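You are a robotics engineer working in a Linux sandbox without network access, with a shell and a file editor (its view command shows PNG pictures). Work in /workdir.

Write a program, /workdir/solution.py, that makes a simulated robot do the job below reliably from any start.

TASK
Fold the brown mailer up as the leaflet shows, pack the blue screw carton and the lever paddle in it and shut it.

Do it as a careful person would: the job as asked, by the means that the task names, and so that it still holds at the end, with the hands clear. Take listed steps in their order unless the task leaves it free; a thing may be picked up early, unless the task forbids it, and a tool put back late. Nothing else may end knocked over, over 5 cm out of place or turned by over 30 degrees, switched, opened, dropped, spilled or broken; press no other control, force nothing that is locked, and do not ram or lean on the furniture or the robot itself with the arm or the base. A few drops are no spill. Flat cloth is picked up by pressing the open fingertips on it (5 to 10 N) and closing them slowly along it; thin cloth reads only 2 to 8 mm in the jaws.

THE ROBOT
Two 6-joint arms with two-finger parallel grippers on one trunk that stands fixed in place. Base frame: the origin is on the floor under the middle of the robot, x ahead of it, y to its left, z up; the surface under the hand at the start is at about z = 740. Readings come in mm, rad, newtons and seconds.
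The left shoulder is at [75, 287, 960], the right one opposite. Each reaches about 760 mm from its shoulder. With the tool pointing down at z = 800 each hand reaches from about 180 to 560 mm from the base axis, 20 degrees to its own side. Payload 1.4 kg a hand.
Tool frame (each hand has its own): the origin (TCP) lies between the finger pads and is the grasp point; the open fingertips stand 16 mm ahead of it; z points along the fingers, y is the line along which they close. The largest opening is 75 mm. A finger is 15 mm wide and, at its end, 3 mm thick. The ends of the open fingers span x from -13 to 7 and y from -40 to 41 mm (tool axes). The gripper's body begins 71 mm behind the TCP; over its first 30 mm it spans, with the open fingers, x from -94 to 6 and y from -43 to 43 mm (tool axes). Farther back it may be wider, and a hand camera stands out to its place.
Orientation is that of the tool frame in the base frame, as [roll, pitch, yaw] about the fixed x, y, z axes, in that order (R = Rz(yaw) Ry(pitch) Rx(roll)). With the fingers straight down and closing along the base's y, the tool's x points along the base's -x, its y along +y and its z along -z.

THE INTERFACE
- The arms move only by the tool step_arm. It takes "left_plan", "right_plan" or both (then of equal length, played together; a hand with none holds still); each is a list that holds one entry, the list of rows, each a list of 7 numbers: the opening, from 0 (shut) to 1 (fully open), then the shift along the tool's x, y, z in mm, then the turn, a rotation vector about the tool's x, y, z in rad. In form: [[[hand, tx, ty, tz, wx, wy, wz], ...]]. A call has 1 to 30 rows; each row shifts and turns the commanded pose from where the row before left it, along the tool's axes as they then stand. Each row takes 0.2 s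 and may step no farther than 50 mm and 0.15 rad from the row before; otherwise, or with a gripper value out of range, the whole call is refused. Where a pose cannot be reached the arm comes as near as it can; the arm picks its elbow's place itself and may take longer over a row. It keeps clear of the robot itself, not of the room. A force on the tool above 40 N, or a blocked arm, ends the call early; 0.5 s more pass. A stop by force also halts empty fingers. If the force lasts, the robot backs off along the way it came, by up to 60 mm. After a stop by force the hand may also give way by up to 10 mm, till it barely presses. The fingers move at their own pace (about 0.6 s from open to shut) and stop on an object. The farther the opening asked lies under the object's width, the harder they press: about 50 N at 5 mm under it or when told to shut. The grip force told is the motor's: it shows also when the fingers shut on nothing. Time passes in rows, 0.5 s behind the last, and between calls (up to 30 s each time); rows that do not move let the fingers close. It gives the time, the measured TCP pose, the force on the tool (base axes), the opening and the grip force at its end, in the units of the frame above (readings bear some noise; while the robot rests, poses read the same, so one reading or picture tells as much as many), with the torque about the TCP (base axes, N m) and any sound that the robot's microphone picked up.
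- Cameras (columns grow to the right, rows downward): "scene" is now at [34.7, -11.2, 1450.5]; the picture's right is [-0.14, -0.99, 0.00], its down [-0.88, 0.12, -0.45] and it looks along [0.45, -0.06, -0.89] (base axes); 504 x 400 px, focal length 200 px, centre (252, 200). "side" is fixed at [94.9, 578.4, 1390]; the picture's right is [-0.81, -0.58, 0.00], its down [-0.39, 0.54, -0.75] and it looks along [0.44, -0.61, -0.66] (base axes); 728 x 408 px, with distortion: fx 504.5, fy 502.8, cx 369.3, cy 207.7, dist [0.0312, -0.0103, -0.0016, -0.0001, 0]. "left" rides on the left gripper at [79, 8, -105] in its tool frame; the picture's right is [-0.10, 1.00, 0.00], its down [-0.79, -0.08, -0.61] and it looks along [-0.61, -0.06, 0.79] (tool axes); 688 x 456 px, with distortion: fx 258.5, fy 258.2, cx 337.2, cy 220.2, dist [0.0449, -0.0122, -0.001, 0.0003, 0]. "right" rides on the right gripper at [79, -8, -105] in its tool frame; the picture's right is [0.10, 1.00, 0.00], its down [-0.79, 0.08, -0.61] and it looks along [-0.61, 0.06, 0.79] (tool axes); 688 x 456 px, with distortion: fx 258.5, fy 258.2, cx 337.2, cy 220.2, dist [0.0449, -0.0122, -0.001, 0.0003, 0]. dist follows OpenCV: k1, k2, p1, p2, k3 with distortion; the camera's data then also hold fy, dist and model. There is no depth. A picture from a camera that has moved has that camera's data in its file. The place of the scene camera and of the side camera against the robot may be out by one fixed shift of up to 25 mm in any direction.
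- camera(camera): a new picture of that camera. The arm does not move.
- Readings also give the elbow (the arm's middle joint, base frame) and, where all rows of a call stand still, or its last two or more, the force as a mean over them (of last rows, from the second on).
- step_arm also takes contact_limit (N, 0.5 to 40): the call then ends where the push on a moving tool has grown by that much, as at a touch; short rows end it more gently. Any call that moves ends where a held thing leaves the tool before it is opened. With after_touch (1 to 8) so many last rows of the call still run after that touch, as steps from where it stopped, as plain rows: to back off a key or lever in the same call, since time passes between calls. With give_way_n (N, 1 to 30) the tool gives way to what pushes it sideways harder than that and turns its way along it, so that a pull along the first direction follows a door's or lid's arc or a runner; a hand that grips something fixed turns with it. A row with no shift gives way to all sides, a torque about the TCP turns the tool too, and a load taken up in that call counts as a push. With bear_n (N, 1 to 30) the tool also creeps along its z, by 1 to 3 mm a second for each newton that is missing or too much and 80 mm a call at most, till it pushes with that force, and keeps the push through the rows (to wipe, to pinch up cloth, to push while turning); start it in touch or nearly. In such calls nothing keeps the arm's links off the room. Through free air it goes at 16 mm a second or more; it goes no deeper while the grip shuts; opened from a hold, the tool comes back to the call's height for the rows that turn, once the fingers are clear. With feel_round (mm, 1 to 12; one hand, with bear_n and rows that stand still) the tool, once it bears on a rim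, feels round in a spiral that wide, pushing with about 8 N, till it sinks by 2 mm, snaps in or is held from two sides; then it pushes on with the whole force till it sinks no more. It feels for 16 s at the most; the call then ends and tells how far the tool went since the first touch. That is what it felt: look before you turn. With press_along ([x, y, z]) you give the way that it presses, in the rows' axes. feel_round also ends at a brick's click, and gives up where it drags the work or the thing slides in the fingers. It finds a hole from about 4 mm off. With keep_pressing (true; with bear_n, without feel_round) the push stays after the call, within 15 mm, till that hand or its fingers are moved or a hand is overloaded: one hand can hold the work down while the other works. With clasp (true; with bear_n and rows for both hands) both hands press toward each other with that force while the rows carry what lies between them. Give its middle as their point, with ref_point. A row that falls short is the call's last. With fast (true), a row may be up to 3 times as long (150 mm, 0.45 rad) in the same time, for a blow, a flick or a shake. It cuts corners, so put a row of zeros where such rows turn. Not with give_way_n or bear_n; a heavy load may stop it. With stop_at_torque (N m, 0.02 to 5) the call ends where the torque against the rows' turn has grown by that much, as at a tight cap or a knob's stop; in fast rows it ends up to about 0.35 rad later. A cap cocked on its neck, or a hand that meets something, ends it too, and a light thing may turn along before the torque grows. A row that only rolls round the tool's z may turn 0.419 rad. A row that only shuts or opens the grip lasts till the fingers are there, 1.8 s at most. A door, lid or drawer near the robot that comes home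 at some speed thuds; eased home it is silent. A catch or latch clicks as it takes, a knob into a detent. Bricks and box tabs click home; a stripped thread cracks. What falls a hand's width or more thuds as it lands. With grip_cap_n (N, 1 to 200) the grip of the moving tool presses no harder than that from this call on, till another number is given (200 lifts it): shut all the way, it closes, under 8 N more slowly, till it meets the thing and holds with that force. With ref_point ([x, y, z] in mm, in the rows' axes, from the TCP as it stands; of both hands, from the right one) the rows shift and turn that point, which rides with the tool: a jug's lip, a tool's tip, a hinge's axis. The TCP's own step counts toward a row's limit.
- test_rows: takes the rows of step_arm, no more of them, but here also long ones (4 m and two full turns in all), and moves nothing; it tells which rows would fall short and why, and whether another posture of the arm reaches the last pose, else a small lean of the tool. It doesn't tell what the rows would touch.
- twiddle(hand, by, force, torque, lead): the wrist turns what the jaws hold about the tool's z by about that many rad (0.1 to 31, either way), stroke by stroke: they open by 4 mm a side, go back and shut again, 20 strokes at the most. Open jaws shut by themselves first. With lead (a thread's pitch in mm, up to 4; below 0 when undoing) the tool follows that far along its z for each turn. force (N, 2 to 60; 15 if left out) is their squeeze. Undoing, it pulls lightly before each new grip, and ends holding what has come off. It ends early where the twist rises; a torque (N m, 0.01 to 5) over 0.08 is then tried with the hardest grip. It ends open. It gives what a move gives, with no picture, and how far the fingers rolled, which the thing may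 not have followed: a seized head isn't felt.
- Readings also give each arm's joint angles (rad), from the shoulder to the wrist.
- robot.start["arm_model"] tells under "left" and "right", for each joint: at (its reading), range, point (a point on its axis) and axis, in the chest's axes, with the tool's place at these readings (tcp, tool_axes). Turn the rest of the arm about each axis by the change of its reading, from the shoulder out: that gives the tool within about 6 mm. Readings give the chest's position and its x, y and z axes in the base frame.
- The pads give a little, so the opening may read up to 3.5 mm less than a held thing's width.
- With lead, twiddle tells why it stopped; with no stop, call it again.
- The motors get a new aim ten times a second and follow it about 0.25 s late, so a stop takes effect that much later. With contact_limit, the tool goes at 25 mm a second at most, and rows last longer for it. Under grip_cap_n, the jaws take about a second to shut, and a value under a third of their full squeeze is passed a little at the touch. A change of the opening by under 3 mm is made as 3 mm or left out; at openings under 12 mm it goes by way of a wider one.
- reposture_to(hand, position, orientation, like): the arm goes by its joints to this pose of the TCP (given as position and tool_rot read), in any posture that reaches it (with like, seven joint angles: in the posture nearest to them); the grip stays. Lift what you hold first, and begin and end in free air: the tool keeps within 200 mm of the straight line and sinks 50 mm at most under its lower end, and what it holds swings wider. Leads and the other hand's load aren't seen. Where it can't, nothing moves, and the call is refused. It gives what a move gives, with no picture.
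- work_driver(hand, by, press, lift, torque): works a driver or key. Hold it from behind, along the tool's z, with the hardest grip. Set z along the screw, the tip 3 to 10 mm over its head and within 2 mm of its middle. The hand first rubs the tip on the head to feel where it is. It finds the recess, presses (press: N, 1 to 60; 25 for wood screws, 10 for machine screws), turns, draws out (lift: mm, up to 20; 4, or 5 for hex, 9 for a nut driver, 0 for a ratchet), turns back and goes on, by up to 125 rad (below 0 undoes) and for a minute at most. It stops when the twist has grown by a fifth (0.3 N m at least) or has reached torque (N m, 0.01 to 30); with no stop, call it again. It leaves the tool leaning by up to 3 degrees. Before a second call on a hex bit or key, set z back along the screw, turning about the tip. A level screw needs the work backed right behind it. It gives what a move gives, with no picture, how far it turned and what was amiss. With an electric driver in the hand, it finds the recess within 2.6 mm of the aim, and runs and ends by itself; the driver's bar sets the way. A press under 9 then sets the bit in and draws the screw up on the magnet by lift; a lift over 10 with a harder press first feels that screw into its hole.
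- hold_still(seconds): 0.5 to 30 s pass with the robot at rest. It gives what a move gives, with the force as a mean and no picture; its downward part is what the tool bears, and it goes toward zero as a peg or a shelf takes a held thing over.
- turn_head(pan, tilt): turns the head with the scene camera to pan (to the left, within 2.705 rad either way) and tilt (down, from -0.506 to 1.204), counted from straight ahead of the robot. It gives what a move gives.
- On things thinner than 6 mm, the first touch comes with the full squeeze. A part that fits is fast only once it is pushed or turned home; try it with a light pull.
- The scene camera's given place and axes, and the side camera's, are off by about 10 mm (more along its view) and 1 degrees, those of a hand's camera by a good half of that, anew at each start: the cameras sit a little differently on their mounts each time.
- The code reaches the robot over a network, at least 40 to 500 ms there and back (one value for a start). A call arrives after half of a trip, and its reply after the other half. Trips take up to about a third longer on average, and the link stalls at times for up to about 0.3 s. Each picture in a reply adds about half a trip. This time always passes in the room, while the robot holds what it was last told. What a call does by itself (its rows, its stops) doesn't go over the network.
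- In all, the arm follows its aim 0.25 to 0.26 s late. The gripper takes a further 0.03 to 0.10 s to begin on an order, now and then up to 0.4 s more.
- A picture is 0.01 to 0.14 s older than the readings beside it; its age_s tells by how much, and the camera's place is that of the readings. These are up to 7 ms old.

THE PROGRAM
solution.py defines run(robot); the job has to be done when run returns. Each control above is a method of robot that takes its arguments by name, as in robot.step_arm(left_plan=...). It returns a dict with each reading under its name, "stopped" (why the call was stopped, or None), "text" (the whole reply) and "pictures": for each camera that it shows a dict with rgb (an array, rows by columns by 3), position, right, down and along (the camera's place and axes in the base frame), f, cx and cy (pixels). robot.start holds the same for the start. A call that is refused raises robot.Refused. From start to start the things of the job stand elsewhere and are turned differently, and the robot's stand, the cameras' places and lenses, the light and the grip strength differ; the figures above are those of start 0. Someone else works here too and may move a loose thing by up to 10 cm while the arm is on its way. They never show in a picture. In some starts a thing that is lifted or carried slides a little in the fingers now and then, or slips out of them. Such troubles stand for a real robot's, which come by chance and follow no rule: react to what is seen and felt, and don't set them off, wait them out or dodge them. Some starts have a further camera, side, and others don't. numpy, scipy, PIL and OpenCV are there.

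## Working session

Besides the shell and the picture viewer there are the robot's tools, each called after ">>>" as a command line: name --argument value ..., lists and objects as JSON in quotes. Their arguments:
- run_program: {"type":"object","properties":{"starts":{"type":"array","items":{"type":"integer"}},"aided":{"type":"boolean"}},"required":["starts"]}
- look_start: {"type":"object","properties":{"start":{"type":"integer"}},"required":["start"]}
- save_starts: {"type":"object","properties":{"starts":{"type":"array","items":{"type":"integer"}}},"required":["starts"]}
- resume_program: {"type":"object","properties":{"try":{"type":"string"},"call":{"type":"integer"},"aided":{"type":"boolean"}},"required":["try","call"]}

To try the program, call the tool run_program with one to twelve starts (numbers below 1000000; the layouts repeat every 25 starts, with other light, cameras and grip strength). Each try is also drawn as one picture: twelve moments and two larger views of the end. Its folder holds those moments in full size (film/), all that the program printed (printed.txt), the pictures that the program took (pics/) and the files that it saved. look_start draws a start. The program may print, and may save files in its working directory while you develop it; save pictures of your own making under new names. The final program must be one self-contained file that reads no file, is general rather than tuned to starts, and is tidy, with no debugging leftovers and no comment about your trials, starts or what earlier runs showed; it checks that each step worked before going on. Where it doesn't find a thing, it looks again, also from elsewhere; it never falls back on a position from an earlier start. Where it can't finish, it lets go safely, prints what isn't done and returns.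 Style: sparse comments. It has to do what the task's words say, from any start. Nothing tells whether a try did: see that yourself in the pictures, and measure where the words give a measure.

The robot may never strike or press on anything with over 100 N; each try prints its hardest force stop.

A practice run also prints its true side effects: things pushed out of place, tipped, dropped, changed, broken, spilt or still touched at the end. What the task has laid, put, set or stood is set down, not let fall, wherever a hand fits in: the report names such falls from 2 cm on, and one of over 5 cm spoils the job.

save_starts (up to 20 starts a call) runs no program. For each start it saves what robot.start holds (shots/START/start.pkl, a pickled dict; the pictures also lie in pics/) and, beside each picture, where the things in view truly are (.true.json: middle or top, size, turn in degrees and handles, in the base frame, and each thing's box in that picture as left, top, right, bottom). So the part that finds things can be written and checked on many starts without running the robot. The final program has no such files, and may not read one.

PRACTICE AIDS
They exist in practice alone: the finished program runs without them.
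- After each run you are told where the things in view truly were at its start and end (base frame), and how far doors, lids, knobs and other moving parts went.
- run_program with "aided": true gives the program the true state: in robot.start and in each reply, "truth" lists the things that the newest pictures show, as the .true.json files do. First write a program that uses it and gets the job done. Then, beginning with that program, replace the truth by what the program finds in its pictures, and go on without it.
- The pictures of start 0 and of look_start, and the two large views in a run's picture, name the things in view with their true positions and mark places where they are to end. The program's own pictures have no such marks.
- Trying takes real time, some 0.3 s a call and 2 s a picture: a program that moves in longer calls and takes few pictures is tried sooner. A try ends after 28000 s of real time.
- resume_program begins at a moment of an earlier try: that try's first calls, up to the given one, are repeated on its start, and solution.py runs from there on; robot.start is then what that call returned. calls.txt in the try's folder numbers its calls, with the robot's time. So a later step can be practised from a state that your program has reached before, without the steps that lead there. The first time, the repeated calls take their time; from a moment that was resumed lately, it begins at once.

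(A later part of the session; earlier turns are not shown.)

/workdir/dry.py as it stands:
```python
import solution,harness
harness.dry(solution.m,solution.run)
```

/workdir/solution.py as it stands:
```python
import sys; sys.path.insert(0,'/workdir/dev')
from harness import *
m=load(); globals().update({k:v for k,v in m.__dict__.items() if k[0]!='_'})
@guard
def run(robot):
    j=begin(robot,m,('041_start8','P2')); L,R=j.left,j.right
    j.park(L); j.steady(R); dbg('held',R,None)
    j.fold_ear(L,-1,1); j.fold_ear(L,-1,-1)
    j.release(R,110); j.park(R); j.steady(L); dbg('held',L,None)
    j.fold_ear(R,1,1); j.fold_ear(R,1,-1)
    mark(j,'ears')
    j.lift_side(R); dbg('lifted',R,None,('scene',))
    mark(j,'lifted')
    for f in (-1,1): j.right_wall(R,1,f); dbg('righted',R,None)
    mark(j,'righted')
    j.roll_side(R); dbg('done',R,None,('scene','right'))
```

```bash
cd /workdir; cat dev/p1_core.py
```

```text
"""Folds the roll-end mailer, packs the screw carton and the lever paddle, and shuts the lid."""
import cv2
import numpy as np
from scipy.optimize import least_squares
from scipy.spatial.transform import Rotation

TABLE = 740.0
CARD = 3.0
JOINTS = [0, 1, 3, 4, 5, 6]
STIFFNESS = np.array([80, 80, 80, 10, 10, 10.0])
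TIP = np.array([1.5, 0, 16.0])
BENT_ELBOW = 0.9  # with a straighter elbow the joints' friction reads as a large force
UP = np.array([0, 0, 1.0])


class Failed(Exception):
    pass


# ---------------------------------------------------------------- geometry

def turn(v):
    return Rotation.from_rotvec(v).as_matrix()


def turn_of(R):
    return Rotation.from_matrix(R).as_rotvec()


def about(axis, degrees):
    return turn(np.radians(degrees) * np.asarray(axis, float))


def pose(p=(0, 0, 0), R=None):
    T = np.eye(4)
    T[:3, 3] = p
    if R is not None:
        T[:3, :3] = R
    return T


def inv(T):
    return pose(-T[:3, :3].T @ T[:3, 3], T[:3, :3].T)


def apply(T, P):
    return np.asarray(P, float) @ T[:3, :3].T + T[:3, 3]


def nudge(x):
    return pose(x[:3], turn(np.asarray(x[3:6]) / 1000))


def flat(x, y, yaw):
    return pose([x, y, TABLE], about(UP, yaw))


def yaw_of(T):
    return np.degrees(np.arctan2(T[1, 0], T[0, 0]))


def wrap(degrees):
    return (degrees + 180) % 360 - 180


def facing(heading=0, pitch=0, roll=0):
    """Fingers down, camera looking along heading; pitch swings them that way, roll to its left."""
    return about(UP, heading) @ about([1, 0, 0], roll) @ about([0, -1, 0], pitch) @ np.diag([-1.0, 1, -1])


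def raised(T, dz):
    return pose(T[:3, 3] + dz * UP, T[:3, :3])


def between(A, B, t):
    R = A[:3, :3] @ turn(turn_of(A[:3, :3].T @ B[:3, :3]) * t)
    return pose(A[:3, 3] + (B[:3, 3] - A[:3, 3]) * t, R)


def gap(A, B):
    return np.linalg.norm(A[:3, 3] - B[:3, 3]), np.linalg.norm(turn_of(A[:3, :3].T @ B[:3, :3]))


def unit(v):
    v = np.asarray(v, float)
    return v / (np.linalg.norm(v, axis=-1, keepdims=True) + 1e-9)


# ---------------------------------------------------------------- arms

class Arm:
    """One arm: its kinematics, its calibration and its joint friction."""

    SPREAD = np.array([10, 10, 8, 15, 15, 15, 20, 30, 30, 45, 35, 25, 5, 5, 8, 12, 12, 12, 2, 1.5, 1.5])
    PRIOR = np.r_[np.zeros(18), 4, 1.5, 1.5]

    def __init__(self, name, start):
        self.name, self.side = name, 1 if name == "left" else -1
        model = start["arm_model"][name]
        chest = pose(start["chest position"], np.array(start["chest axes"]).T)
        self.zero = np.array(model["at"])[JOINTS]
        self.range = np.array(model["range"])[JOINTS]
        self.points = apply(chest, np.array(model["point"])[JOINTS])
        self.axes = unit(np.array(model["axis"])[JOINTS] @ chest[:3, :3].T)
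        self.home = chest @ pose(model["tcp"], Rotation.from_matrix(np.array(model["tool_axes"]).T).as_matrix())
        self.mount = inv(self.home) @ Picture(start["pictures"][name]).place
        self.cal = self.PRIOR.copy()
        self.q, self.aim = self.zero.copy(), self.zero.copy()
        self.sent = self.home.copy()
        self.drag = {1: np.array([6, 21, 12, 19, 19, 15.0]) / 1000, -1: np.array([-6, -26, -19, -19, -19, -15.0]) / 1000}
        self.grip = 1.0
        self.opening = 75.0
        self.goal = self.tip()

    def chain(self, q):
        T, axes, points = np.eye(4), [], []
        for R, p, a in zip(turn(self.axes * (q - self.zero)[:, None]), self.points, self.axes):
            axes.append(T[:3, :3] @ a)
            points.append(T[:3, :3] @ p + T[:3, 3])
            T = T @ pose(p - R @ p, R)
        return T @ self.home, np.array(axes), np.array(points)

    def jacobian(self, q, point=(0, 0, 0)):
        T, axes, points = self.chain(q)
        T = T @ pose(point)
        return T, np.vstack([np.cross(axes, T[:3, 3] - points).T, axes.T])

    def footing(self, cal):
        centre = pose([400, 0, 800])
        return centre @ nudge(cal[:6]) @ inv(centre)

    def lag(self):
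        return self.aim - self.q

    def links(self, q=None, lag=None, cal=None):
        """Joint angles of the links: the readings, less the gears' play, plus the offsets."""
        q, lag = self.q if q is None else q, self.lag() if lag is None else lag
        cal = self.cal if cal is None else cal
        return q + (cal[6:12] - np.r_[cal[18:21], 0, 0, 0] * np.tanh(lag / 0.005)) / 1000

    def tool(self, q=None, lag=None, cal=None):
        cal = self.cal if cal is None else cal
        return self.footing(cal) @ self.chain(self.links(q, lag, cal))[0]

    def tip(self):
        return self.tool() @ pose(TIP)

    def camera(self, q=None, lag=None, cal=None):
        cal = self.cal if cal is None else cal
        return self.tool(q, lag, cal) @ self.mount @ nudge(cal[12:18])

    def solve(self, T, q):
        """Link angles that put the fingertips at T, and how far they miss."""
        T = inv(self.footing(self.cal)) @ T
        limits = self.range + self.cal[6:12, None] / 1000 + [0.05, -0.05]
        limits[2, 0] = BENT_ELBOW
        weight = np.array([1, 1, 1, 200, 200, 200.0])
        for _ in range(50):
            F, J = self.jacobian(q, TIP)
            error = np.r_[T[:3, 3] - F[:3, 3], turn_of(T[:3, :3] @ F[:3, :3].T)] * weight
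            if np.linalg.norm(error) < 0.05:
                break
            J = J * weight[:, None]
            step = np.linalg.solve(J.T @ J + 25 * np.eye(6), J.T @ error)
            q = np.clip(q + step * min(1, 0.4 / np.abs(step).max()), limits[:, 0], limits[:, 1])
        return q, np.linalg.norm(error)

    def reaches(self, T):
        return self.solve(T, self.links())[1] < 1

    def bearing(self, spot):
        d = np.asarray(spot)[:2] - self.points[0, :2]
        return np.degrees(np.arctan2(d[1], d[0]))

    def leaning(self, spot, heading, lean=0, sway=0, room=0):
        """A pose with the fingers leant away from the shoulder, and further if the reach needs it."""
        out = about(UP, self.bearing(spot))
        for extra in range(0, 70, 3):
            T = pose(spot, out @ about([1, 0, 0], sway) @ about([0, -1, 0], lean + extra) @ out.T @ facing(heading))
            if self.reaches(T) and self.reaches(raised(T, room)):
                return T
        raise Failed(f"the {self.name} hand cannot reach {np.round(spot)}")

    def eased(self, T):
        """T, tipped away from the shoulder as far as the reach needs."""
        axis = about(UP, self.bearing(T[:3, 3])) @ [0, -1, 0]
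        for extra in range(0, 70, 3):
            P = pose(T[:3, 3], about(axis, extra) @ T[:3, :3])
            if self.reaches(raised(P, 10)):
                return P
        raise Failed(f"the {self.name} hand cannot reach {np.round(T[:3, 3])}")

    def above(self, T, height):
        return self.eased(raised(T, TABLE + height - T[2, 3]))

    def load(self, q):
        T, J = self.jacobian(q, [-44, 0, -130])
        return np.array([1, 0.35 + 0.65 * abs(J[2, 1]) / 380, 1, 1, 1, 1])

    def strength(self, T, most=30):
        """How hard the soft joints can press down at T before the arm counts as blocked."""
        q = self.solve(T, self.links())[0]
        J = self.jacobian(q, TIP)[1]
        give = J[:3] @ (J[2] / 1000 / STIFFNESS)
        return min(most, 100 / np.linalg.norm(give))

    def aims(self, path, pushes):
        """Motor aims along a path of fingertip poses, leading each joint by its friction."""
        q = self.links()
        extreme, way, out = q.copy(), np.zeros(6), []
        slack = np.array([1.2, 1.5, 1.5, 3, 4, 6]) / 1000
        play = np.r_[self.cal[18:21], 0, 0, 0] / 1000
        for T, push in zip(path, pushes):
            q, miss = self.solve(T, q)
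            if miss > 12:
                raise Failed(f"the {self.name} hand cannot reach {np.round(T[:3, 3])}")
            moved = q - extreme
            way = np.where(np.abs(moved) > slack, np.sign(moved), way)
            extreme = np.where(moved * way > 0, q, extreme)
            ahead, behind = self.drag[1] * self.load(q) + play, self.drag[-1] * self.load(q) - play
            lead = np.where(way > 0, ahead, np.where(way < 0, behind, np.clip(self.lag(), 0.6 * behind, 0.6 * ahead)))
            if push is not None:
                lead = lead + self.jacobian(q, TIP)[1][:len(push)].T @ push / 1000 / STIFFNESS
            out.append(np.clip(q - self.cal[6:12] / 1000 + lead, self.range[:, 0] + 0.004, self.range[:, 1] - 0.004))
        self.way = way
        return out

    def learn(self, before):
        """Updates the friction from a move through free air."""
        lag = self.lag() / self.load(self.q)
        for j in range(6):
            way = int(self.way[j])
            if way and (self.q[j] - before[j]) * way > 0.004 and 0.3 < lag[j] / self.drag[way][j] < 2.2:
                self.drag[way][j] += 0.3 * (lag[j] - self.drag[way][j])


class Rig:
    """Both arms and the cameras."""

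    def __init__(self, robot):
        self.robot = robot
        self.left, self.right = Arm("left", robot.start), Arm("right", robot.start)
        self.arms = (self.left, self.right)
        self.sounds = []

    def take(self, reply):
        for arm in self.arms:
            arm.q = np.array(reply[arm.name + "_joint angles"])[JOINTS]
            arm.opening = reply[arm.name + "_opening"]
        self.sounds += [line for line in reply["text"].splitlines() if "sound" in line or "heard" in line]
        return reply

    def send(self, aims, grips=None, **options):
        """Plays motor aims, one per row, for one or both arms."""
        grips = grips or {}
        rows, last = {arm: [] for arm in aims}, {arm: arm.sent for arm in aims}
        for i in range(max(map(len, aims.values()))):
            new = {arm: arm.chain(q[min(i, len(q) - 1)])[0] for arm, q in aims.items()}
            parts = 1 + max(int(max(d / 49, a / 0.147)) for d, a in (gap(last[arm], new[arm]) for arm in aims))
            for arm in aims:
                if arm in grips:
                    arm.grip = grips[arm][min(i, len(grips[arm]) - 1)]
                steps = [between(last[arm], new[arm], k / parts) for k in range(parts + 1)]
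                for A, B in zip(steps, steps[1:]):
                    D = inv(A) @ B
                    rows[arm].append([float(v) for v in np.r_[arm.grip, D[:3, 3], turn_of(D[:3, :3])]])
            last = new
        for k in range(0, len(next(iter(rows.values()))), 30):
            reply = self.take(self.robot.step_arm(**{arm.name + "_plan": [r[k:k + 30]] for arm, r in rows.items()}, **options))
            trouble = reply["stopped"] or next((key for key in reply if "reach" in key or "short" in key), None)
            if trouble:
                self.resync(aims)
                raise Failed(f"a move was cut short: {trouble} {reply.get(trouble, '')}")
        for arm, q in aims.items():
            arm.sent, arm.aim = last[arm], q[-1]

    def resync(self, arms):
        for arm in arms:
            arm.aim, arm.sent = arm.q.copy(), arm.chain(arm.q)[0]
            arm.goal = arm.tip()

    def follow(self, paths, push=None, grips=None, free=False, rest=1, **options):
        """Takes the fingertips along paths (a pose per row), pushing with the given forces."""
        aims, before = {}, {}
        for arm, path in paths.items():
            force = (push or {}).get(arm)
            forces = [None] * len(path) if force is None else np.broadcast_to(force, (len(path), np.shape(force)[-1]))
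            aims[arm] = arm.aims(path, forces)
            aims[arm] += aims[arm][-1:] * rest
            before[arm], arm.goal = arm.q, path[-1]
        self.send(aims, grips, **options)
        if free:
            for arm in paths:
                arm.learn(before[arm])

    def line(self, start, poses, step):
        path = []
        for B in poses:
            distance, angle = gap(start, B)
            count = max(1, int(np.ceil(max(distance / step, angle / min(0.13, step / 100)))))
            path += [between(start, B, (i + 1) / count) for i in range(count)]
            start = B
        return path

    def move(self, goals, step=40, free=True, exact=0, **options):
        """Straight lines through one or more poses for each arm; exact is a tolerance in mm."""
        paths = {arm: self.line(arm.goal, T if isinstance(T, list) else [T], step) for arm, T in goals.items()}
        self.follow(paths, free=free, **options)
        for _ in range(3 if exact else 0):
            off = {arm: [arm.goal] for arm in goals if gap(arm.tip(), arm.goal)[0] > exact}
            if not off:
                break
            self.trim(off)

    def travel(self, goals, **options):
        """Goes by the joints, rising on the way where the fingertips would dip."""
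        paths = {}
        for arm, poses in goals.items():
            paths[arm], start = [], arm.goal
            a = arm.solve(start, arm.links())[0]
            for end in poses if isinstance(poses, list) else [poses]:
                b = arm.solve(end, a)[0]
                distance, angle = gap(start, end)
                count = 1 + int(max(distance / 40, angle / 0.125))
                for t in np.arange(1, count) / count:
                    T = arm.footing(arm.cal) @ arm.chain(a + (b - a) * t)[0] @ pose(TIP)
                    lifted = raised(T, max(0, min(start[2, 3], end[2, 3]) - T[2, 3]))
                    paths[arm].append(lifted if arm.solve(lifted, a + (b - a) * t)[1] < 5 else T)
                paths[arm].append(end)
                a, start = b, end
        self.follow(paths, free=True, **options)

    def trim(self, arms):
        aims = {}
        for arm in arms:
            miss = arm.solve(arm.goal, arm.links())[0] - arm.links()
            fresh = arm.aims([arm.goal], [None])[0]
            onward = (miss * arm.lag() > 0) & (np.abs(arm.lag()) > 0.5 * np.abs(fresh - arm.q - miss))
            aims[arm] = [np.where(onward, arm.aim + miss, fresh)] * 2
        self.send(aims)

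    def jaws(self, grips, **options):
        self.send({arm: [arm.aim] * 2 for arm in grips}, {arm: [g] for arm, g in grips.items()}, **options)

    def look(self, arm=None):
        name = arm.name if arm else "scene"
        picture = Picture(self.robot.camera(camera=name)["pictures"][name])
        if arm:
            T, J = arm.jacobian(arm.q)
            now = picture.place @ inv(arm.mount)
            arm.q = arm.q + np.linalg.solve(J, np.r_[now[:3, 3] - T[:3, 3], turn_of(now[:3, :3] @ T[:3, :3].T)])
            picture.arm, picture.q, picture.lag, picture.place = arm, arm.q.copy(), arm.lag(), arm.camera()
        return picture


# ---------------------------------------------------------------- pictures

class Picture:
    def __init__(self, data):
        self.rgb = np.asarray(data["rgb"])
        self.focal = np.array([data["f"], data.get("fy", data["f"])])
        self.centre = np.array([data["cx"], data["cy"]])
        self.dist = np.array(data.get("dist", [0] * 5), float)
        axes = Rotation.from_matrix(np.array([data["right"], data["down"], data["along"]]).T).as_matrix()
        self.place = pose(data["position"], axes)
        self.arm = None

    def project(self, P, place=None):
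        T = self.place if place is None else place
        c = (np.asarray(P, float) - T[:3, 3]) @ T[:3, :3]
        x, y = (c[..., i] / np.maximum(c[..., 2], 1e-2) for i in (0, 1))
        k1, k2, p1, p2, _ = self.dist
        r = np.minimum(x * x + y * y, 3.2)
        k = 1 + k1 * r + k2 * r * r
        xy = np.stack([x * k + 2 * p1 * x * y + p2 * (r + 2 * x * x), y * k + p1 * (r + 2 * y * y) + 2 * p2 * x * y], -1)
        return self.centre + self.focal * xy

    def sample(self, image, uv, outside=np.nan):
        uv = np.clip(uv, -1e4, 1e4).astype(np.float32)
        return cv2.remap(image, uv[..., 0], uv[..., 1], cv2.INTER_LINEAR, borderValue=(outside,) * 3)

    def channels(self):
        """Brightness, red over blue, and that ratio relative to the card's own."""
        if not hasattr(self, "cache"):
            rgb = cv2.GaussianBlur(self.rgb.astype(np.float32), (0, 0), 0.7)
            light, red = rgb.mean(2) + 8, rgb[..., 0] - rgb[..., 2]
            warmth = red / light
            warm = warmth[(warmth > 0.3) & (light > 45)]
            self.cache = light, red, warmth - (np.median(warm) if warm.size > 300 else 0.55)
        return self.cache
```

```bash
cd /workdir; cat dev/p3_job.py
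```

```text
# ---------------------------------------------------------------- the job

class Job(Rig):
    def __init__(self, robot):
        super().__init__(robot)
        self.views, self.blanks, self.tips = [], [], {}
        self.box = None

    def at(self, x, y, z, heading=0, pitch=0, roll=0):
        """A fingertip pose in the box's frame; heading counts from the direction of the lid."""
        return self.box @ pose([x, y, z], facing(90 + heading, pitch, roll))

    def where(self, arm):
        return apply(inv(self.box), arm.tip()[:3, 3])

    def parked(self, arm):
        return pose([290, arm.side * 420, 950], facing(arm.side * 10))

    def park(self, *arms):
        self.travel({arm: [raised(arm.goal, max(0, 900 - arm.goal[2, 3])), self.parked(arm)] for arm in arms or self.arms})

    def find_blank(self):
        self.park()
        for pan, tilt in ((0, 1.1), (0.25, 1.0), (-0.25, 1.0)):
            self.take(self.robot.turn_head(pan=pan, tilt=tilt))
            self.scene = self.look()
            blank = search_blank(self.scene)
            if blank is not None:
                self.box = fit_blank([self.scene], blank, outline(), (4, 3, 2))[0]
                return
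        raise Failed("the flat mailer is not in sight")

    def viewpoint(self, arm, target, height, swing, lean, sway):
        """A pose from which the hand's camera sees the target above its own fingers."""
        spot = target + height * UP
        for _ in range(4):
            T = arm.leaning(spot, arm.bearing(spot) + arm.side * swing, lean, arm.side * sway)
            camera = T @ pose(-TIP) @ arm.mount
            ray = camera[:3, :3] @ [0, -0.3, 1]
            spot = spot + 0.8 * (target - camera[:3, 3] - ray * (target[2] - camera[2, 3]) / ray[2])
            spot[0] = max(spot[0], 260)
        return T

    def survey(self, stations):
        """Both hands look at the flat blank from several sides; this calibrates them."""
        model, index = outline(), len(self.blanks)
        self.blanks.append(self.box)
        middle = apply(self.box, [0, 50, 0])
        for arm in self.arms:
            pictures = []
            for dx, dy, *station in stations:
                T = self.viewpoint(arm, middle + [dx, arm.side * dy, 0], *station)
                self.travel({arm: T})
                pictures.append(self.look(arm))
                fit = fit_camera(pictures[-1], inv(self.box) @ pictures[-1].place, model)
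                if fit:
                    self.views.append((pictures[-1], *fit, index))
            if arm not in self.tips:
                self.tips[arm] = fingertip_pixels(pictures)
            self.park(arm)
        self.blanks, misfit = calibrate(self.arms, self.views, self.tips, self.blanks)
        self.box = self.blanks[-1]
        note("calibration", np.round(misfit, 1), *(np.round(a.cal, 1) for a in self.arms))
        for arm in self.arms:
            arm.goal = arm.tip()


STATIONS = [(-60, 110, 150, 0, 0, 0), (-40, 60, 110, 50, 5, -20), (0, 30, 130, 95, 10, 10), (0, -40, 70, 30, 25, 15),
            (-70, 0, 100, -20, -10, -10), (-30, 30, 140, -60, 10, 15), (20, 90, 90, -95, 20, -10), (-40, 120, 60, -20, 30, 0),
            (-90, 20, 60, -50, 5, 15)]


def down(force):
    return np.array([0, 0, -float(force), 0, 0, 0])


class Fork:
    """Poses of a hand whose jaws open across a crease: u runs along the flat flap, z out of the card."""

    def __init__(self, arm, frame, way=None, pitch=0):
        self.frame, self.pitch = frame, pitch
        self.floor = CARD / 2 + 5.5 * abs(np.sin(np.radians(pitch)))
        self.way = way or (1 if wrap(yaw_of(frame) - arm.bearing(frame[:3, 3])) < 0 else -1)
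        self.force = arm.strength(self(0, 0, 0, 70), 28)

    def __call__(self, u, z, lean=0, width=0, pitch=None, along=0):
        """The inner fingertip at (u, z); lean points the fingers outward."""
        a = np.radians(lean)
        spot = [u + width / 2 * np.cos(a), self.way * along, z + width / 2 * np.sin(a)]
        return self.frame @ pose(spot, facing(90 * self.way, self.pitch if pitch is None else pitch, -self.way * lean))

    def weight(self, T, downward, inward, offset):
        """A push, in shares of the full one, that acts that far toward the inner finger."""
        force = -self.force * (downward * UP + inward * self.frame[:3, 0])
        return np.r_[force, np.cross(T[:3, 1] * self.way * offset, force)]


class Folder(Job):
    angles = {}

    def hinge(self, name, along=0):
        return self.box @ folded(self.angles)[PANELS[name][0]] @ CREASES[name][0] @ pose([0, along, 0])

    def approach(self, goals, height=70, **options):
        """Travels to well above the poses and comes down to just over them."""
        self.travel({arm: raised(T, height) for arm, T in goals.items()}, **options)
        self.move({arm: raised(T, 7) for arm, T in goals.items()}, step=18, free=False)

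    def land(self, goals, force, **options):
        self.follow({arm: [raised(T, z) for z in (4, 1.5, 0, 0)] for arm, T in goals.items()},
                    push={arm: [down(f * force) for f in (0, 0.2, 0.6, 1)] for arm in goals}, **options)

    def rise(self, *arms, height=70):
        self.follow({arm: [raised(arm.tip(), z) for z in (0, 4, 15, 40, height)] for arm in arms})

    def plant(self, arm, fork, u):
        """Stands the open fingers astride a flap with the weight on the inner one, just behind the crease."""
        T = fork(u, fork.floor, -2.3, 75)
        self.move({arm: raised(T, 6)}, step=12, free=False, grips={arm: [1]}, grip_cap_n=200, exact=1.5)
        self.follow({arm: [raised(T, h) for h in (3, 0, 0)]}, push={arm: [fork.weight(T, f, 0, 0) for f in (0.05, 0.25, 0.55)]})
        for _ in range(2):
            self.follow({arm: [arm.tip()]}, push={arm: fork.weight(T, 1, 0.1, 22)})
        return Fork(arm, arm.tip() @ inv(T) @ fork.frame @ pose([u, 0, 0]), fork.way, fork.pitch)

    def squeeze(self, arm, fork, width):
        T = fork(0, fork.floor, -2.5, width)
        self.follow({arm: [T]}, push={arm: fork.weight(T, 1, 0.14, 0.3 * width)}, grips={arm: [0]}, grip_cap_n=0.44 * fork.force, rest=3)

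    def stroke(self, arm, fork, top):
        """Tips a squeezed flap up by rolling the hand over the inner finger, lets go and rolls back."""
        held = arm.opening
        path = [fork(0, fork.floor, a, held) for a in [0, 4, 9, *np.linspace(15, top, 2 + int((top - 15) / 7))]]
        self.follow({arm: path}, push={arm: [fork.weight(T, 1, 0.16, held / 2) for T in path]})
        dbg('stroke', arm, fork.frame)
        if arm.opening < 8 and held < 60:
            return
        widths = np.r_[np.linspace(arm.opening, 75, 2 + int((75 - arm.opening) / 20))[1:], 75]
        path = [fork(0, fork.floor, top, w) for w in widths] + [fork(0, fork.floor, a, 75) for a in np.linspace(top, -2.3, 2 + int(top / 7))[1:]]
        self.follow({arm: path}, push={arm: [fork.weight(T, 0.85, 0, 30) for T in path]}, grips={arm: widths / 75}, grip_cap_n=200)

    def pinch_up(self, arm, fork):
        """Goes on shutting the jaws, so that the flap's edge climbs the outer finger till the flap stands."""
        for _ in range(8):
            before = arm.opening
            if before < 7:
                return True
            widths = np.maximum(arm.opening - np.array([4, 8, 12]), CARD)
            path = [fork(0, fork.floor, 0, w) for w in widths]
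            self.follow({arm: path}, push={arm: [fork.weight(T, min(1, 0.5 + w / 75), 0.08, w / 2) for T, w in zip(path, widths)]}, rest=0)
            dbg('pinching', arm, fork.frame)
            if arm.opening > before - 2:
                return False

    def carry(self, arm, fork, goal):
        """Slides the mailer to goal by the standing wall in the jaws."""
        grip = inv(self.box) @ fork(-CARD / 2, 4, 0, CARD)
        distance, angle = gap(self.box, goal)
        count = 2 + int(max(distance / 20, angle / 0.09))
        self.follow({arm: [raised(between(self.box, goal, k / count) @ grip, 5) for k in range(count + 1)] + [goal @ grip]}, rest=2)
        B = arm.tip() @ inv(grip)
        self.box = flat(B[0, 3], B[1, 3], yaw_of(B))
        self.jaws({arm: 0.8}, grip_cap_n=200)
        self.rise(arm, height=100)

    def slant(self, spot, azimuth=0, lean=0, heading=0):
        """A fingertip pose in the box's frame, the fingers leant toward azimuth; both angles count left from the lid's way."""
        toward = about(UP, 90 + azimuth)
        return self.box @ pose(spot, toward @ about([0, -1, 0], lean) @ toward.T @ facing(90 + heading))

    def hold(self, arm, T):
        """Pins the card to the table with the shut fingers."""
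        force = arm.strength(T)
        note('hold', force)
        self.approach({arm: T}, grips={arm: [0]}, grip_cap_n=200)
        self.follow({arm: [raised(T, h) for h in (4, 1, 0, 0)]}, push={arm: [down(f) for f in (0, 3, 8, 14)]})
        for _ in range(2):
            self.follow({arm: [arm.tip()]}, push={arm: down(force)})

    def release(self, arm, height=60):
        self.follow({arm: [raised(arm.tip(), z) for z in (0, 6, 16, 35, height)]}, push={arm: [down(f) for f in (8, 0, 0, 0, 0)]})

    def fork(self, arm, frame, top, way=None):
        """The most upright way for this hand to work across a crease, or None."""
        for pitch in (0, 6, -6, 12, -12, 18, -18, 24, -24, 30, -30, 35):
            fork = Fork(arm, frame, way, pitch)
            poses = [raised(fork(-5, 3, 0, 75), 70), fork(-10, 3, 0, 0), fork(5, 3, top + 4, 75), fork(-10, 3, top + 4, 60)]
            if all(arm.reaches(T) for T in poses):
                return fork

    def lift(self, arm, fork, length, tops):
        u = max(-8, length - 70)
        self.approach({arm: fork(u, fork.floor, -2.3, 75)}, grips={arm: [1]})
        note('lift', fork.pitch, fork.force)
        fork = self.plant(arm, fork, u)
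        for top in tops:
            self.squeeze(arm, fork, length - u - 2)
            if DRY[0]: arm.opening = 64
            self.stroke(arm, fork, top)
        return fork

    def sweep(self, arm, crease, stations, orient, stiffness, step=14, rest=1):
        """Pushes a flap round its crease; a station is (place along the crease, angle, radius).

        orient is the hand's orientation, or one for each station.
        """
        turns = [pose(R=R) for R in np.broadcast_to(orient, (len(stations), 3, 3))]
        path, pushes = [], []
        for a, b, A, B in zip(stations, stations[1:], turns, turns[1:]):
            length = max(abs(b[0] - a[0]), np.radians(abs(b[1] - a[1])) * b[2], abs(b[2] - a[2]))
            count = 1 + int(max(length / step, gap(A, B)[1] / 0.12))
            rub = 0.3 * np.clip((b[2] - a[2]) / 10, -1, 1)
            for t in np.arange(1, count + 1) / count:
                along, angle, radius = np.add(a, t * np.subtract(b, a))
                c, s = np.cos(np.radians(angle)), np.sin(np.radians(angle))
                path.append(pose(apply(crease, [radius * c, along, radius * s]), between(A, B, t)[:3, :3]))
                force = stiffness * np.clip(10 + angle, 0, 29 + 0.4 * angle) / radius * (b[1] > a[1])
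                pushes.append(crease[:3, :3] @ [-s + rub * c, 0, c + rub * s] * force)
        self.follow({arm: path}, push={arm: pushes}, rest=rest)

    def polar(self, arm, crease):
        x, _, z = apply(inv(crease), arm.tip()[:3, 3])
        return np.degrees(np.arctan2(z, x)) % 360, np.hypot(x, z)

    def flatten(self, arm, crease, goal=163):
        """Bears down on a wall that leans over the floor, so that it springs back no further than upright."""
        for share in (0.7, 1, 1, 1, 1):
            angle = np.radians(self.polar(arm, crease)[0])
            way = crease[:3, :3] @ [-np.sin(angle), 0, np.cos(angle)]
            self.follow({arm: [arm.tip()]}, push={arm: share * arm.strength(arm.tip(), 26) * way}, rest=2)
            dbg(f'flatten {np.round(self.polar(arm, crease))}', arm, crease)
            if self.polar(arm, crease)[0] > goal:
                break

    def fold_ear(self, arm, s, f):
        """Swings an ear flat against its wall; s is 1 on the right and f is 1 at the back."""
        x, z = np.array([s, 0, 0]), np.array([0, -f, 0])
        crease = self.box @ pose([s * 90, f * HALF_DEPTH, CARD / 2], about([1, 0, 0], -f * SAG[f]) @ np.c_[x, np.cross(z, x), z])
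        for k, (retreat, path) in enumerate(EAR_PATHS[f]):
            stations = [(s * f * height, angle, radius) for height, angle, radius, *_ in path]
            poses = [arm.eased(pose(apply(crease, about([0, -1, 0], angle) @ [radius, along, 0]),
                                    self.slant([0, 0, 0], s * azimuth, lean, s * heading)[:3, :3]))
                     for (along, angle, radius), (*_, azimuth, lean, heading) in zip(stations, path)]
            turns = [T[:3, :3] for T in poses]
            outside = pose(poses[0][:3, 3] + self.box[:3, :3] @ [s * 50, 0, 0], turns[0])
            if k == 0:
                self.travel({arm: arm.above(outside, 85)}, grips={arm: [0]})
            self.move({arm: [arm.above(outside, 45), poses[0]]}, step=22, rest=0)
            dbg('start', arm, crease)
            self.sweep(arm, crease, stations, turns, 0.8, step=9, rest=2)
            dbg('end', arm, crease, ('scene',))
            if retreat:
                back = [(along, angle, radius + 6) for along, angle, radius in stations[:-retreat - 1:-1]]
                self.sweep(arm, crease, back, turns[:-retreat - 1:-1], 0, step=20, rest=0)
            self.follow({arm: [arm.tip() @ pose([0, 0, -d]) for d in (12, 35, 65)]}, rest=0)
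        dbg('back', arm, crease)

    def right_wall(self, arm, s, f):
        """Draws the front or back wall upright by one of its ears."""
        T = self.at(s * 88, f * 29, 30 + 2 * f, 0, 28 + 10 * f)
        self.travel({arm: raised(T, 60)}, grips={arm: [0.45]})
        self.move({arm: T}, step=18, free=False)
        self.jaws({arm: 0}, grip_cap_n=12)
        dbg('ear pinched', arm, None)
        way = self.box[:3, :3] @ [0, -0.65 * f, -0.75]
        self.follow({arm: [pose(T[:3, 3] + d * way, T[:3, :3]) for d in np.linspace(0, 10 + SAG[f], 6)[1:]]}, push={arm: 2.5 * way}, rest=2)
        dbg('ear pressed', arm, None)
        self.follow({arm: [arm.tip()]}, grips={arm: [0.35]}, grip_cap_n=200)
        self.rise(arm, height=70)

    def steady(self, arm):
        """One hand pins the floor on its own side, clear of walls and lid."""
        s = -arm.side
        T = self.slant([s * 30, -19, 4], s * 60, 28, s * 22)
        self.travel({arm: [raised(arm.goal, max(0, TABLE + 110 - arm.goal[2, 3])), raised(T, 110)]}, grips={arm: [0]})
        self.hold(arm, T)

    def lift_side(self, arm):
        s = -arm.side
        self.lift(arm, Fork(arm, self.hinge(("inner", s), -30 * s), s, 14), 65.3, (28, 30))
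        self.rise(arm, height=95)

    def roll_side(self, arm):
        s = -arm.side
        fork = Fork(arm, self.hinge(("outer", s)), s)
        start = fork(*ROLL[0][:6])
        self.travel({arm: raised(start, 85)}, grips={arm: [0]})
        self.move({arm: start}, step=15, free=False)
        self.trace(arm, fork, ROLL[:9])
        dbg('over', arm, fork.frame, (arm.name,))
        self.trace(arm, fork, ROLL[8:-2])
        dbg('in', arm, fork.frame, (arm.name,))
        mark(self, f'in{s}')
        self.trace(arm, fork, ROLL[-3:], step=5, rest=2)
        dbg('pressed', arm, fork.frame)
        self.trace(arm, fork, [ROLL[-1], (-8, 11, 0, 9, 48, 32, 0, -15)], grip_cap_n=30, rest=3)
        dbg('shut', arm, fork.frame, (arm.name,))
        self.jaws({arm: 0})
        dbg('shut', arm, fork.frame)
        note(self.sounds)
        self.follow({arm: [raised(arm.tip(), 5)]}, grips={arm: [0.4]}, grip_cap_n=200)
        self.rise(arm, height=90)

    def trace(self, arm, fork, stations, step=12, **options):
        """Takes the inner fingertip through stations: a fork's six numbers, then the push along u and z."""
        rows = []
        for a, b in zip(stations, stations[1:]):
            change = np.subtract(b, a)
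            count = 1 + int(max(np.abs(change[:6]) / [step, step, 7, 16, 7, step]))
            rows += [a + change * k / count for k in range(1, count + 1)]
        self.follow({arm: [fork(*row[:6]) for row in rows]}, push={arm: [fork.frame[:3, :3] @ [row[6], 0, row[7]] for row in rows]},
                    grips={arm: [row[3] / 75 for row in rows]}, **options)


# How far the back (1) and front (-1) walls tend to lean outward, in degrees.
SAG = {1: 14, -1: 5}

# For each stroke: how many stations to go back by, then stations of the fingertip's height, angle and radius
# with the azimuth, lean and heading of the fingers.
EAR_PATHS = {
    1: [(0, [(22, -66, 46, 95, 44, -10), (24, -46, 36, 95, 44, -10), (26, -12, 28, 95, 46, -12), (28, 32, 25, 88, 50, -18), (28, 76, 26, 78, 53, -24)]),
        (4, [(28, 6, 56, 88, 50, 88), (28, 22, 33, 88, 50, 88), (28, 60, 26, 85, 50, 85), (26, 90, 26, 75, 50, 80), (22, 118, 26, 60, 50, 75),
             (18, 140, 27, 50, 48, 75), (15, 158, 29, 42, 46, 68)])],
    -1: [(4, [(14, -75, 48, 48, 36, 60), (14, -45, 35, 48, 36, 60), (16, -12, 29, 50, 40, 60), (18, 32, 26, 60, 45, 60), (18, 76, 26, 75, 44, 60),
              (15, 118, 28, 92, 36, 60), (12, 156, 30, 120, 27, 60)])],
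}

# The inner fingertip's way round a side wall's crease: u, z, lean, jaw width, pitch, along, push along u and z.
ROLL = [(160, 8, -52, 0, 20, 10, 0, 0), (108, 3, -52, 0, 20, 10, -0.8, 0), (97, 21, -52, 0, 22, 10, -0.5, 0.5),
        (75, 44, -46, 0, 30, 15, -0.7, 0.9), (42, 73, -38, 0, 40, 22, -1.3, 0.7), (42, 73, -38, 50, 40, 22, -1.3, 0.7),
        (2, 86, -32, 50, 46, 28, -2, 0), (-21, 85, -26, 50, 48, 30, -2, -1.2), (-36, 75, -22, 50, 48, 30, -1, -2.5),
        (-36, 62, -18, 48, 48, 30, 0, -3), (-33, 45, -10, 42, 48, 30, 0.5, -3), (-24, 28, -3, 30, 48, 30, 0.5, -2),
        (-22, 16, 0, 27, 48, 30, 0, -5), (-22, 12, 0, 27, 48, 30, 0, -15)]
```

```bash
cd /workdir; cat dev/p2_see.py; cat dev/harness.py; cat chk.sh last.sh
```

```text
# ---------------------------------------------------------------- the mailer's panels

def mirrored(half):
    return half + [(-x, y) for x, y in half[::-1]]


def panel_table():
    """For each panel: its parent, a point on its crease, the way it points when flat, its outline."""
    panels = {
        "floor": (None, (0, 0), 0, mirrored([(93.2, -56.5), (93.2, 56.5)])),
        "front": ("floor", (0, -56.5), -90, mirrored([(10, -121.4), (90, -121.4), (90, -56.5)])),
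        "back": ("floor", (0, 56.5), 90, mirrored([(90, 56.5), (90, 121.4)])),
        "lid": ("back", (0, 121.4), 90, mirrored([(82.3, 121.4), (82.3, 231.1)])),
        "tuck": ("lid", (0, 231.1), 90, mirrored([(77, 231.1), (77, 270), (71.5, 283.5), (58, 289.5)])),
    }
    ear = [(90, 59.5), (141, 59.5), (141, 104), (120, 117.5), (90, 118.5)]
    wing = [(82.3, 124), (100, 129.5), (110, 137), (125, 153), (138, 170), (138, 204), (82.3, 223)]
    for s in (1, -1):
        for name, parent, (x, y), shape in (
                ("front ear", "front", (90, -89), [(x, -y) for x, y in ear]), ("back ear", "back", (90, 89), ear),
                ("wing", "lid", (82.3, 187), wing),
                ("outer", "floor", (93.2, 0), [(93.2, -58), (158.4, -58), (158.4, 58), (93.2, 58)]),
                ("rim", ("outer", s), (158.4, 0), [(158.4, -54.4), (165.2, -54.3), (165.2, 54.3), (158.4, 54.4)]),
                ("inner", ("rim", s), (165.2, 0), [(165.2, -54), (227.5, -51), (227.5, 51), (165.2, 54)])):
            panels[name, s] = (parent, (s * x, y), 90 - 90 * s, [(s * x, y) for x, y in shape])
    return panels


PANELS = panel_table()


def crease(name):
    """A crease's frame on the flat blank: x points along the flap, z up, the origin in mid card."""
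    _, (x, y), way, _ = PANELS[name]
    return pose([x, y, CARD / 2], about(UP, way))


CREASES = {name: (crease(name), inv(crease(name))) for name in PANELS}


def folded(angles):
    """Where each panel is, in the mailer's frame, for these crease angles."""
    places = {None: np.eye(4)}
    for name, (parent, *_) in PANELS.items():
        c, s = np.cos(np.radians(angles.get(name, 0))), np.sin(np.radians(angles.get(name, 0)))
        there, back = CREASES[name]
        places[name] = places[parent] @ there @ np.array([[c, 0, -s, 0], [0, 1, 0, 0], [s, 0, c, 0], [0, 0, 0, 1]]) @ back
    del places[None]
    return places


# ---------------------------------------------------------------- the flat blank

# The blank's frame: origin under the middle of its floor, x to its right, y toward the lid.
HALF_WIDTH, HALF_DEPTH, WALL = 93.2, 56.5, 65.0
BLANK = [(0, -121.4), (90, -121.4), (93, -118.5), (120, -117.5), (141, -104), (141, -58), (158, -58), (159, -54.4),
         (227.5, -51), (227.5, 51), (159, 54.4), (158, 58), (141, 58), (141, 104), (120, 117.5), (88, 119), (88, 125),
         (100, 129.5), (110, 137), (125, 153), (138, 170), (138, 204), (82, 223), (77, 231), (77, 270), (71.5, 283.5),
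         (58, 289.5), (0, 289.5)]
CUT_EDGES = {
    "front": [[(12, -121.4), (88, -121.4)]],
    "front ear": [[(93, -118.5), (120, -117.5), (141, -104), (141, -64)]],
    "side": [[(144, -58), (157, -58)], [(160, -54.3), (227.5, -51), (227.5, -41)], [(227.5, -17), (227.5, 17)],
             [(227.5, 41), (227.5, 51), (160, 54.3)], [(157, 58), (144, 58)]],
    "back ear": [[(141, 64), (141, 104), (120, 117.5), (105, 118)]],
    "lid": [[(100, 129.5), (110, 137), (125, 153), (138, 170), (138, 204), (84, 222.5)],
            [(77, 234), (77, 270), (71.5, 283.5), (58, 289.5), (0, 289.5)]],
}


def outline(parts=CUT_EDGES, sides=(1, -1)):
    """Points along the blank's cut edges, with their outward normals."""
    points, normals = [], []
    for line in (np.array(line, float) for part in parts for line in CUT_EDGES[part]):
        for a, b in zip(line, line[1:]):
            count, t = max(1, int(np.linalg.norm(b - a) / 4)), unit(b - a)
            for k in range(count):
                x, y = a + (b - a) * (k + 0.5) / count
                points += [[s * x, y, CARD] for s in sides]
                normals += [[s * t[1], -t[0], 0] for s in sides]
    return np.array(points), np.array(normals)


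def find_edges(picture, place, points, normals, reach):
    """Looks across each outline point for the step from card to background."""
    light, red, tone = picture.channels()
    points = points.copy()
    points[((place[:3, 3] - points) * normals).sum(1) > 0, 2] -= CARD / 2
    uv = picture.project(points, place)
    along = picture.project(points + np.cross(UP, normals), place) - uv
    across = unit(np.c_[along[:, 1], -along[:, 0]])
    across *= np.sign(((picture.project(points + normals, place) - uv) * across).sum(1))[:, None]
    steps = np.arange(-reach - 3, reach + 3.1, 0.5)
    light, red, tone = (picture.sample(c, uv[:, None] + across[:, None] * steps[:, None]) for c in (light, red, tone))
    drop = red[:, 4:-8] - red[:, 8:-4]
    fits = (tone[:, :-12] > -0.22) & (tone[:, 12:] < -0.36) & (light[:, 12:] > 0.72 * light[:, :-12])
    score = np.where(fits, np.nan_to_num(drop), 0)
    rows, best = np.arange(len(uv)), np.clip(score.argmax(1), 1, score.shape[1] - 2)
    a, b, c = (drop[rows, best + k] for k in (-1, 0, 1))
    offset = steps[6:-6][best] + 0.5 * np.clip(0.5 * (a - c) / np.minimum(a - 2 * b + c, -1e-3), -1, 1)
    good = (score[rows, best] > 6) & np.isfinite(offset) & ((points - place[:3, 3]) @ place[:3, 2] > 30)
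    return points[good], (uv + across * offset[:, None])[good], across[good]


def edge_errors(picture, place, edges):
    points, uv, across = edges
    return ((picture.project(points, place) - uv) * across).sum(1)


def fit_camera(picture, place, model):
    """The camera's place in the blank's frame, from the outline; None if it does not fit."""
    for reach in (40, 25, 12, 5, 3):
        edges = find_edges(picture, place, *model, reach)
        if len(edges[0]) < 60:
            return None
        fit = least_squares(lambda x: np.r_[edge_errors(picture, place @ nudge(x), edges), x[:3] / 20, x[3:] / 100],
                            np.zeros(6), loss="cauchy", f_scale=max(0.6, reach / 6), x_scale=[1, 1, 1, 5, 5, 5])
        place = place @ nudge(fit.x)
    if np.median(np.abs(fit.fun)) > 0.6:
        return None
    return place, fit.jac.T @ fit.jac


def fit_blank(pictures, blank, model, reaches=(20, 10, 4)):
    """Slides and turns the blank on the table till its outline fits the pictures."""
    def shifted(x):
        return blank @ pose([x[0], x[1], 0], about(UP, x[2] / 3))

    for reach in reaches:
        found = [(p, find_edges(p, inv(blank) @ p.place, *model, reach)) for p in pictures]
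        count = sum(len(edges[0]) for _, edges in found)
        if count < 20:
            return blank, 0
        fit = least_squares(lambda x: np.concatenate([edge_errors(p, inv(shifted(x)) @ p.place, e) for p, e in found] + [x / 20]),
                            np.zeros(3), loss="cauchy", f_scale=max(1, reach / 5))
        blank = shifted(fit.x)
    return blank, int((np.abs(fit.fun) < 2).sum())


class TopView:
    """A picture laid out on a level plane."""

    def __init__(self, picture, z=TABLE, x=(80, 900), y=(-750, 750), size=4.0):
        self.size, self.origin = size, np.array([x[0], y[0]], float)
        X, Y = np.meshgrid(np.arange(*x, size), np.arange(*y, size), indexing="ij")
        self.xy = np.stack([X, Y], -1)
        uv = picture.project(np.stack([X, Y, np.full(X.shape, z)], -1))
        self.light, self.red, self.tone = (picture.sample(c, uv) for c in picture.channels())
        self.rgb = picture.sample(picture.rgb.astype(np.float32), uv)


def search_blank(picture):
    """The best place and turn for the blank's shape among the brown of the scene picture."""
    view = TopView(picture, x=(-100, 1100), y=(-900, 900), size=6.0)
    brown = np.where(np.isnan(view.tone), 0, np.where(view.tone > -0.25, 1, -1)).astype(np.float32)
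    shape = np.array(BLANK + [(-x, y) for x, y in BLANK[::-1]])
    best = (-np.inf, None)
    for yaw in range(0, 360, 4):
        corners = shape @ about(UP, yaw)[:2, :2].T / view.size + 55
        mask = cv2.fillPoly(np.zeros((111, 111), np.uint8), [np.round(corners[:, ::-1] * 16).astype(np.int32)], 1, shift=4)
        ring = cv2.dilate(mask, np.ones((7, 7), np.uint8)) - mask
        match = cv2.matchTemplate(brown, (mask / mask.sum() - 0.5 * ring / ring.sum()).astype(np.float32), cv2.TM_CCORR)
        i, j = np.unravel_index(match.argmax(), match.shape)
        if match[i, j] > best[0]:
            best = (match[i, j], flat(*view.xy[i + 55, j + 55], yaw))
    return best[1] if best[0] > 0.9 else None


def fingertip_pixels(pictures):
    """Where the two open fingertips are in a hand camera: they stay dark whatever lies behind."""
    bright = np.percentile([cv2.GaussianBlur(p.rgb.max(2).astype(np.float32), (0, 0), 0.6) for p in pictures], 60, axis=0)
    found = []
    for side in (-1, 1):
        u, v = pictures[0].project([5, side * 39.3, 14.8], pictures[0].arm.mount).astype(int)
        window = bright[v - 45:v + 60, u - 45:u + 45]
        level = (np.percentile(window[-25:], 15) + np.median(window[:25])) / 2
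        _, labels = cv2.connectedComponents((window < level).astype(np.uint8))
        rows, columns = np.nonzero(labels == np.bincount(labels[-1], labels[-1] > 0).argmax())
        end = rows < rows.min() + 5
        if rows.min() == 0 or end.sum() > 60:
            return None
        found.append([u - 45 + columns[end].mean(), v - 45 + rows[end].mean()])
    return np.array(found)


def calibrate(arms, views, tips, blanks):
    """Fits both arms' errors and the blank's places to hand pictures of the blank.

    A view is (picture, the camera's place in the blank's frame, its weight, index into blanks).
    """
    size = len(Arm.PRIOR)
    floor = np.diag(np.array([0.6, 0.6, 0.6, 3, 3, 3]) ** 2)
    weights = [np.linalg.cholesky(np.linalg.inv(np.linalg.inv(info) + floor)).T for _, _, info, _ in views]

    def split(x):
        moved = [B @ pose([a, b, 0], about(UP, c / 3)) for B, (a, b, c) in zip(blanks, x[2 * size:].reshape(-1, 3))]
        return {arm: x[i * size:(i + 1) * size] for i, arm in enumerate(arms)}, moved

    def errors(x):
        cals, moved = split(x)
        out = []
        for (picture, place, _, index), weight in zip(views, weights):
            D = inv(moved[index] @ place) @ picture.arm.camera(picture.q, picture.lag, cals[picture.arm])
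            out.append(weight @ np.r_[D[:3, 3], 1000 * turn_of(D[:3, :3])])
        for arm, cal in cals.items():
            picture = next(view[0] for view in views if view[0].arm is arm)
            seen = picture.project([[5, -39.3, 14.8], [5, 39.3, 14.8]], arm.mount @ nudge(cal[12:18]))
            out += [(seen - tips[arm]).ravel() / 0.5, (cal - Arm.PRIOR) / Arm.SPREAD]
        return np.concatenate(out)

    fit = least_squares(errors, np.r_[arms[0].cal, arms[1].cal, np.zeros(3 * len(blanks))], loss="soft_l1", f_scale=2.0, max_nfev=15)
    cals, moved = split(fit.x)
    for arm in arms:
        arm.cal = cals[arm]
    return moved, np.sqrt((fit.fun[:6 * len(views)].reshape(-1, 6) ** 2).mean(1))
"""dev only: builds the program from its parts, adds checkpoints, logging and debug pictures"""
import os, sys, pickle, types, glob, time, traceback
import numpy as np
np.set_printoptions(precision=1,suppress=True,linewidth=220)
def load():
    m=types.ModuleType('prog'); sys.modules['prog']=m; m.note=note; m.dbg=dbg; m.mark=mark; m.DRY=DRY
    for f in sorted(glob.glob('/workdir/dev/p[0-9]_*.py')): exec(compile(open(f).read(),f,'exec'),m.__dict__)
    return m
LOG=[None]
def note(*a):
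    s=' '.join(str(round(float(x),1)) if isinstance(x,(float,np.floating)) else str(x) for x in a)
    if LOG[0] is None: print(s)
    else: LOG[0].write(s+'\n'); LOG[0].flush()
class Wrap:
    def __init__(s,robot,n=0): s.r=robot; s.n=n; s.start=robot.start; s.Refused=robot.Refused; s.truth=robot.start.get('truth'); s.last=__import__('collections').defaultdict(int,robot.start); s.T={}
    def __getattr__(s,k):
        f=getattr(s.r,k)
        def g(**kw):
            t=time.time(); r=f(**kw); s.n+=1; a=s.T.setdefault(k,[0,0,0]); a[0]+=1; a[1]+=time.time()-t; a[2]+=r.get('time_s',s.last.get('time_s',0))-s.last.get('time_s',0); TIMES.update(s.T)
            if r.get('truth'): s.truth=r['truth']; KNOW.update({t['name']:t for t in r['truth']})
            if 'time_s' in r: s.last=r
            for key in r:
                if key not in KNOWN and key!='stops so far' and not key.startswith(('left_','right_')) and 'joints allow' not in key: note('  [',s.n,key,':',r[key],']')
            if r.get('stopped'): note('  [',s.n,'STOPPED',r['stopped'],']')
            return r
        return g
KNOWN={'stopped','text','time_s','chest position','chest axes','head pan, tilt','truth','pictures','taken'}
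def short(n): return n.replace('brown mailer ','').replace('right ','R').replace('left ','L').replace(' wall','').replace('front ear','fe').replace('back ear','be').replace('lid wing','wing')
def state(job,tag='',cams=('scene',)):
    """takes pictures (so the truth is fresh) and logs the true angles"""
    if DRY[0]: return {}
    T={t['name']:t for t in job.robot.truth or []} if not cams else {}
    for c in cams:
        p=job.look({'left':job.left,'right':job.right}.get(c)); SHOTS.append((f'{job.robot.n} {tag}',p.rgb,c))
        for t in job.robot.truth or []: T[t['name']]=t
        KNOW.update({t['name']:t for t in job.robot.truth or []})
        pickle.dump((p,dict(KNOW),job.box,tag),open(f'view_{job.robot.n}.pkl','wb'))
    m=T.get('brown mailer',{})
    note(f'#{job.robot.n}',tag,'| box',m.get('centre'),m.get('yaw'),m.get('tilt'),'|',' '.join(f"{short(n)}={t['now']:.0f}" for n,t in sorted(T.items()) if 'now' in t and abs(t['now'])>1.5))
    return T
SHOTS=[]; KNOW={}; TIMES={}
def sheet():
    import cv2
    if not SHOTS: return
    ims=[]
    for tag,rgb,c in SHOTS:
        rgb=np.asarray(rgb)
        if c=='scene': rgb=rgb[90:290,110:394]
        elif c!='side': rgb=rgb[60:340,130:544]
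        im=cv2.resize(rgb,(560,380),interpolation=cv2.INTER_CUBIC); im=(255*(im/255.)**0.8).astype(np.uint8)
        cv2.putText(im,tag,(5,20),0,0.6,(255,255,0),2); ims.append(im)
    for k in range(0,len(ims),12):
        P=ims[k:k+12]; P+=[P[0]*0]*(-len(P)%3)
        cv2.imwrite(f'sheet{k//12}.jpg',np.vstack([np.hstack(P[i:i+3]) for i in range(0,len(P),3)])[:,:,::-1],[1,88])
def mark(job,name):
    w=job.robot; job.robot=None
    for p in [v[0] for v in job.views]+[getattr(job,'scene',None)]:
        if p is not None and hasattr(p,'cache'): del p.cache
    pickle.dump((job,w.n),open(f'ck_{name}.pkl','wb')); job.robot=w
    note('== checkpoint',name,'call',w.n,'t',w.last.get('time_s'))
def begin(robot,m,ck=None):
    LOG[0]=open('log.txt','w')
    if ck is None: job=m.Job(Wrap(robot))
    else: job,n=pickle.load(open(f'/workdir/runs/{ck[0]}/ck_{ck[1]}.pkl','rb')); job.robot=Wrap(robot,n)
    JOB[0]=job; return job
JOB=[None]
def guard(f):
    def run(robot):
        t=time.time()
        try: f(robot)
        except Exception: note(traceback.format_exc()[-900:])
        finally: sheet(); JOB[0] and mark(JOB[0],'end'); note('real s',time.time()-t,{k:np.round(v) for k,v in TIMES.items()})
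    return run
class Dry:
    """offline stand-in: the arms go exactly where they are sent"""
    Refused=Exception; start={}
    def __getattr__(s,k): return lambda **kw:{}
def dry(m,run):
    """runs run(robot) without the robot, to check reach"""
    import harness, io
    import coll
    def send(self,aims,grips=None,**o):
        worst=[]
        for i in range(max(map(len,aims.values()))):
            for arm,q in aims.items():
                arm.aim=q[min(i,len(q)-1)]
                if grips and arm in grips: arm.grip=grips[arm][min(i,len(grips[arm])-1)]; arm.opening=75*arm.grip
            L,R=self.arms; worst.append(coll.clear(L,L.aim,L.grip,R,R.aim,R.grip))
        w=np.min(worst,0); ROWS[0]+=len(worst)+4
        if w.min()<15: note('  !! clearance arms/platform',w,[f'{f.name}:{f.lineno}' for f in traceback.extract_stack() if 'p3' in f.filename or 'solution' in f.filename])
        for arm,q in aims.items(): arm.q=arm.solve(arm.goal,q[-1])[0]-arm.cal[6:12]/1000
    m.Rig.send=send; m.Rig.take=lambda s,r:r
    DRY[0]=True; os.makedirs('/tmp/dry',exist_ok=True); os.chdir('/tmp/dry'); run(Dry()); print(open('log.txt').read()[-4000:],'robot s',ROWS[0]*0.2)
DRY=[False]; ROWS=[0]; TRACE=[]

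def dbg(tag,arm=None,frame=None,cams=()):
    """logs true angles and the arm's tip (and tilt) in a frame"""
    j=JOB[0]; m=sys.modules['prog']
    if DRY[0]: return
    T=state(j,tag,cams)
    if arm is not None:
        F=m.inv(j.box if frame is None else frame); P=F@arm.tip(); G=F@arm.goal
        note('     tip',P[:3,3],'goal',G[:3,3],'rot err',np.degrees(m.turn_of(P[:3,:3]@G[:3,:3].T)),'F',F[:3,:3]@(np.linalg.solve(arm.jacobian(arm.q,m.TIP)[1].T,arm.lag()*m.STIFFNESS*1000))[:3],'open',arm.opening,'grip',j.robot.last[arm.name+'_grip_force'])
    return T
def cheat(j,cams=('scene',),tag='truth'):
    """box pose and angles from the truth (start 8 gauge)"""
    if DRY[0]: return
    m=sys.modules['prog']; T=state(j,tag,cams); b=T['brown mailer']; old=j.box
    j.box=m.flat(b['centre'][0]-14.8,b['centre'][1]-2.4,b['yaw']-0.3); D=m.inv(j.box)@old
    note('     believed box was off by',D[:2,3],m.yaw_of(D)); return T
#!/bin/bash
cd /workdir; python dry.py 2>&1 | grep -E '!!|Error|Failed|robot s|solution.py' | cut -c1-220
#!/bin/bash
rm -f /workdir/v/sheet*; d=$(ls -d /workdir/runs/* | tail -1); echo $d; cat $d/log.txt; tail -1 $d/calls.txt; for f in $d/sheet*.jpg; do [ -f $f ] && cp $f /workdir/v/; done; true
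```

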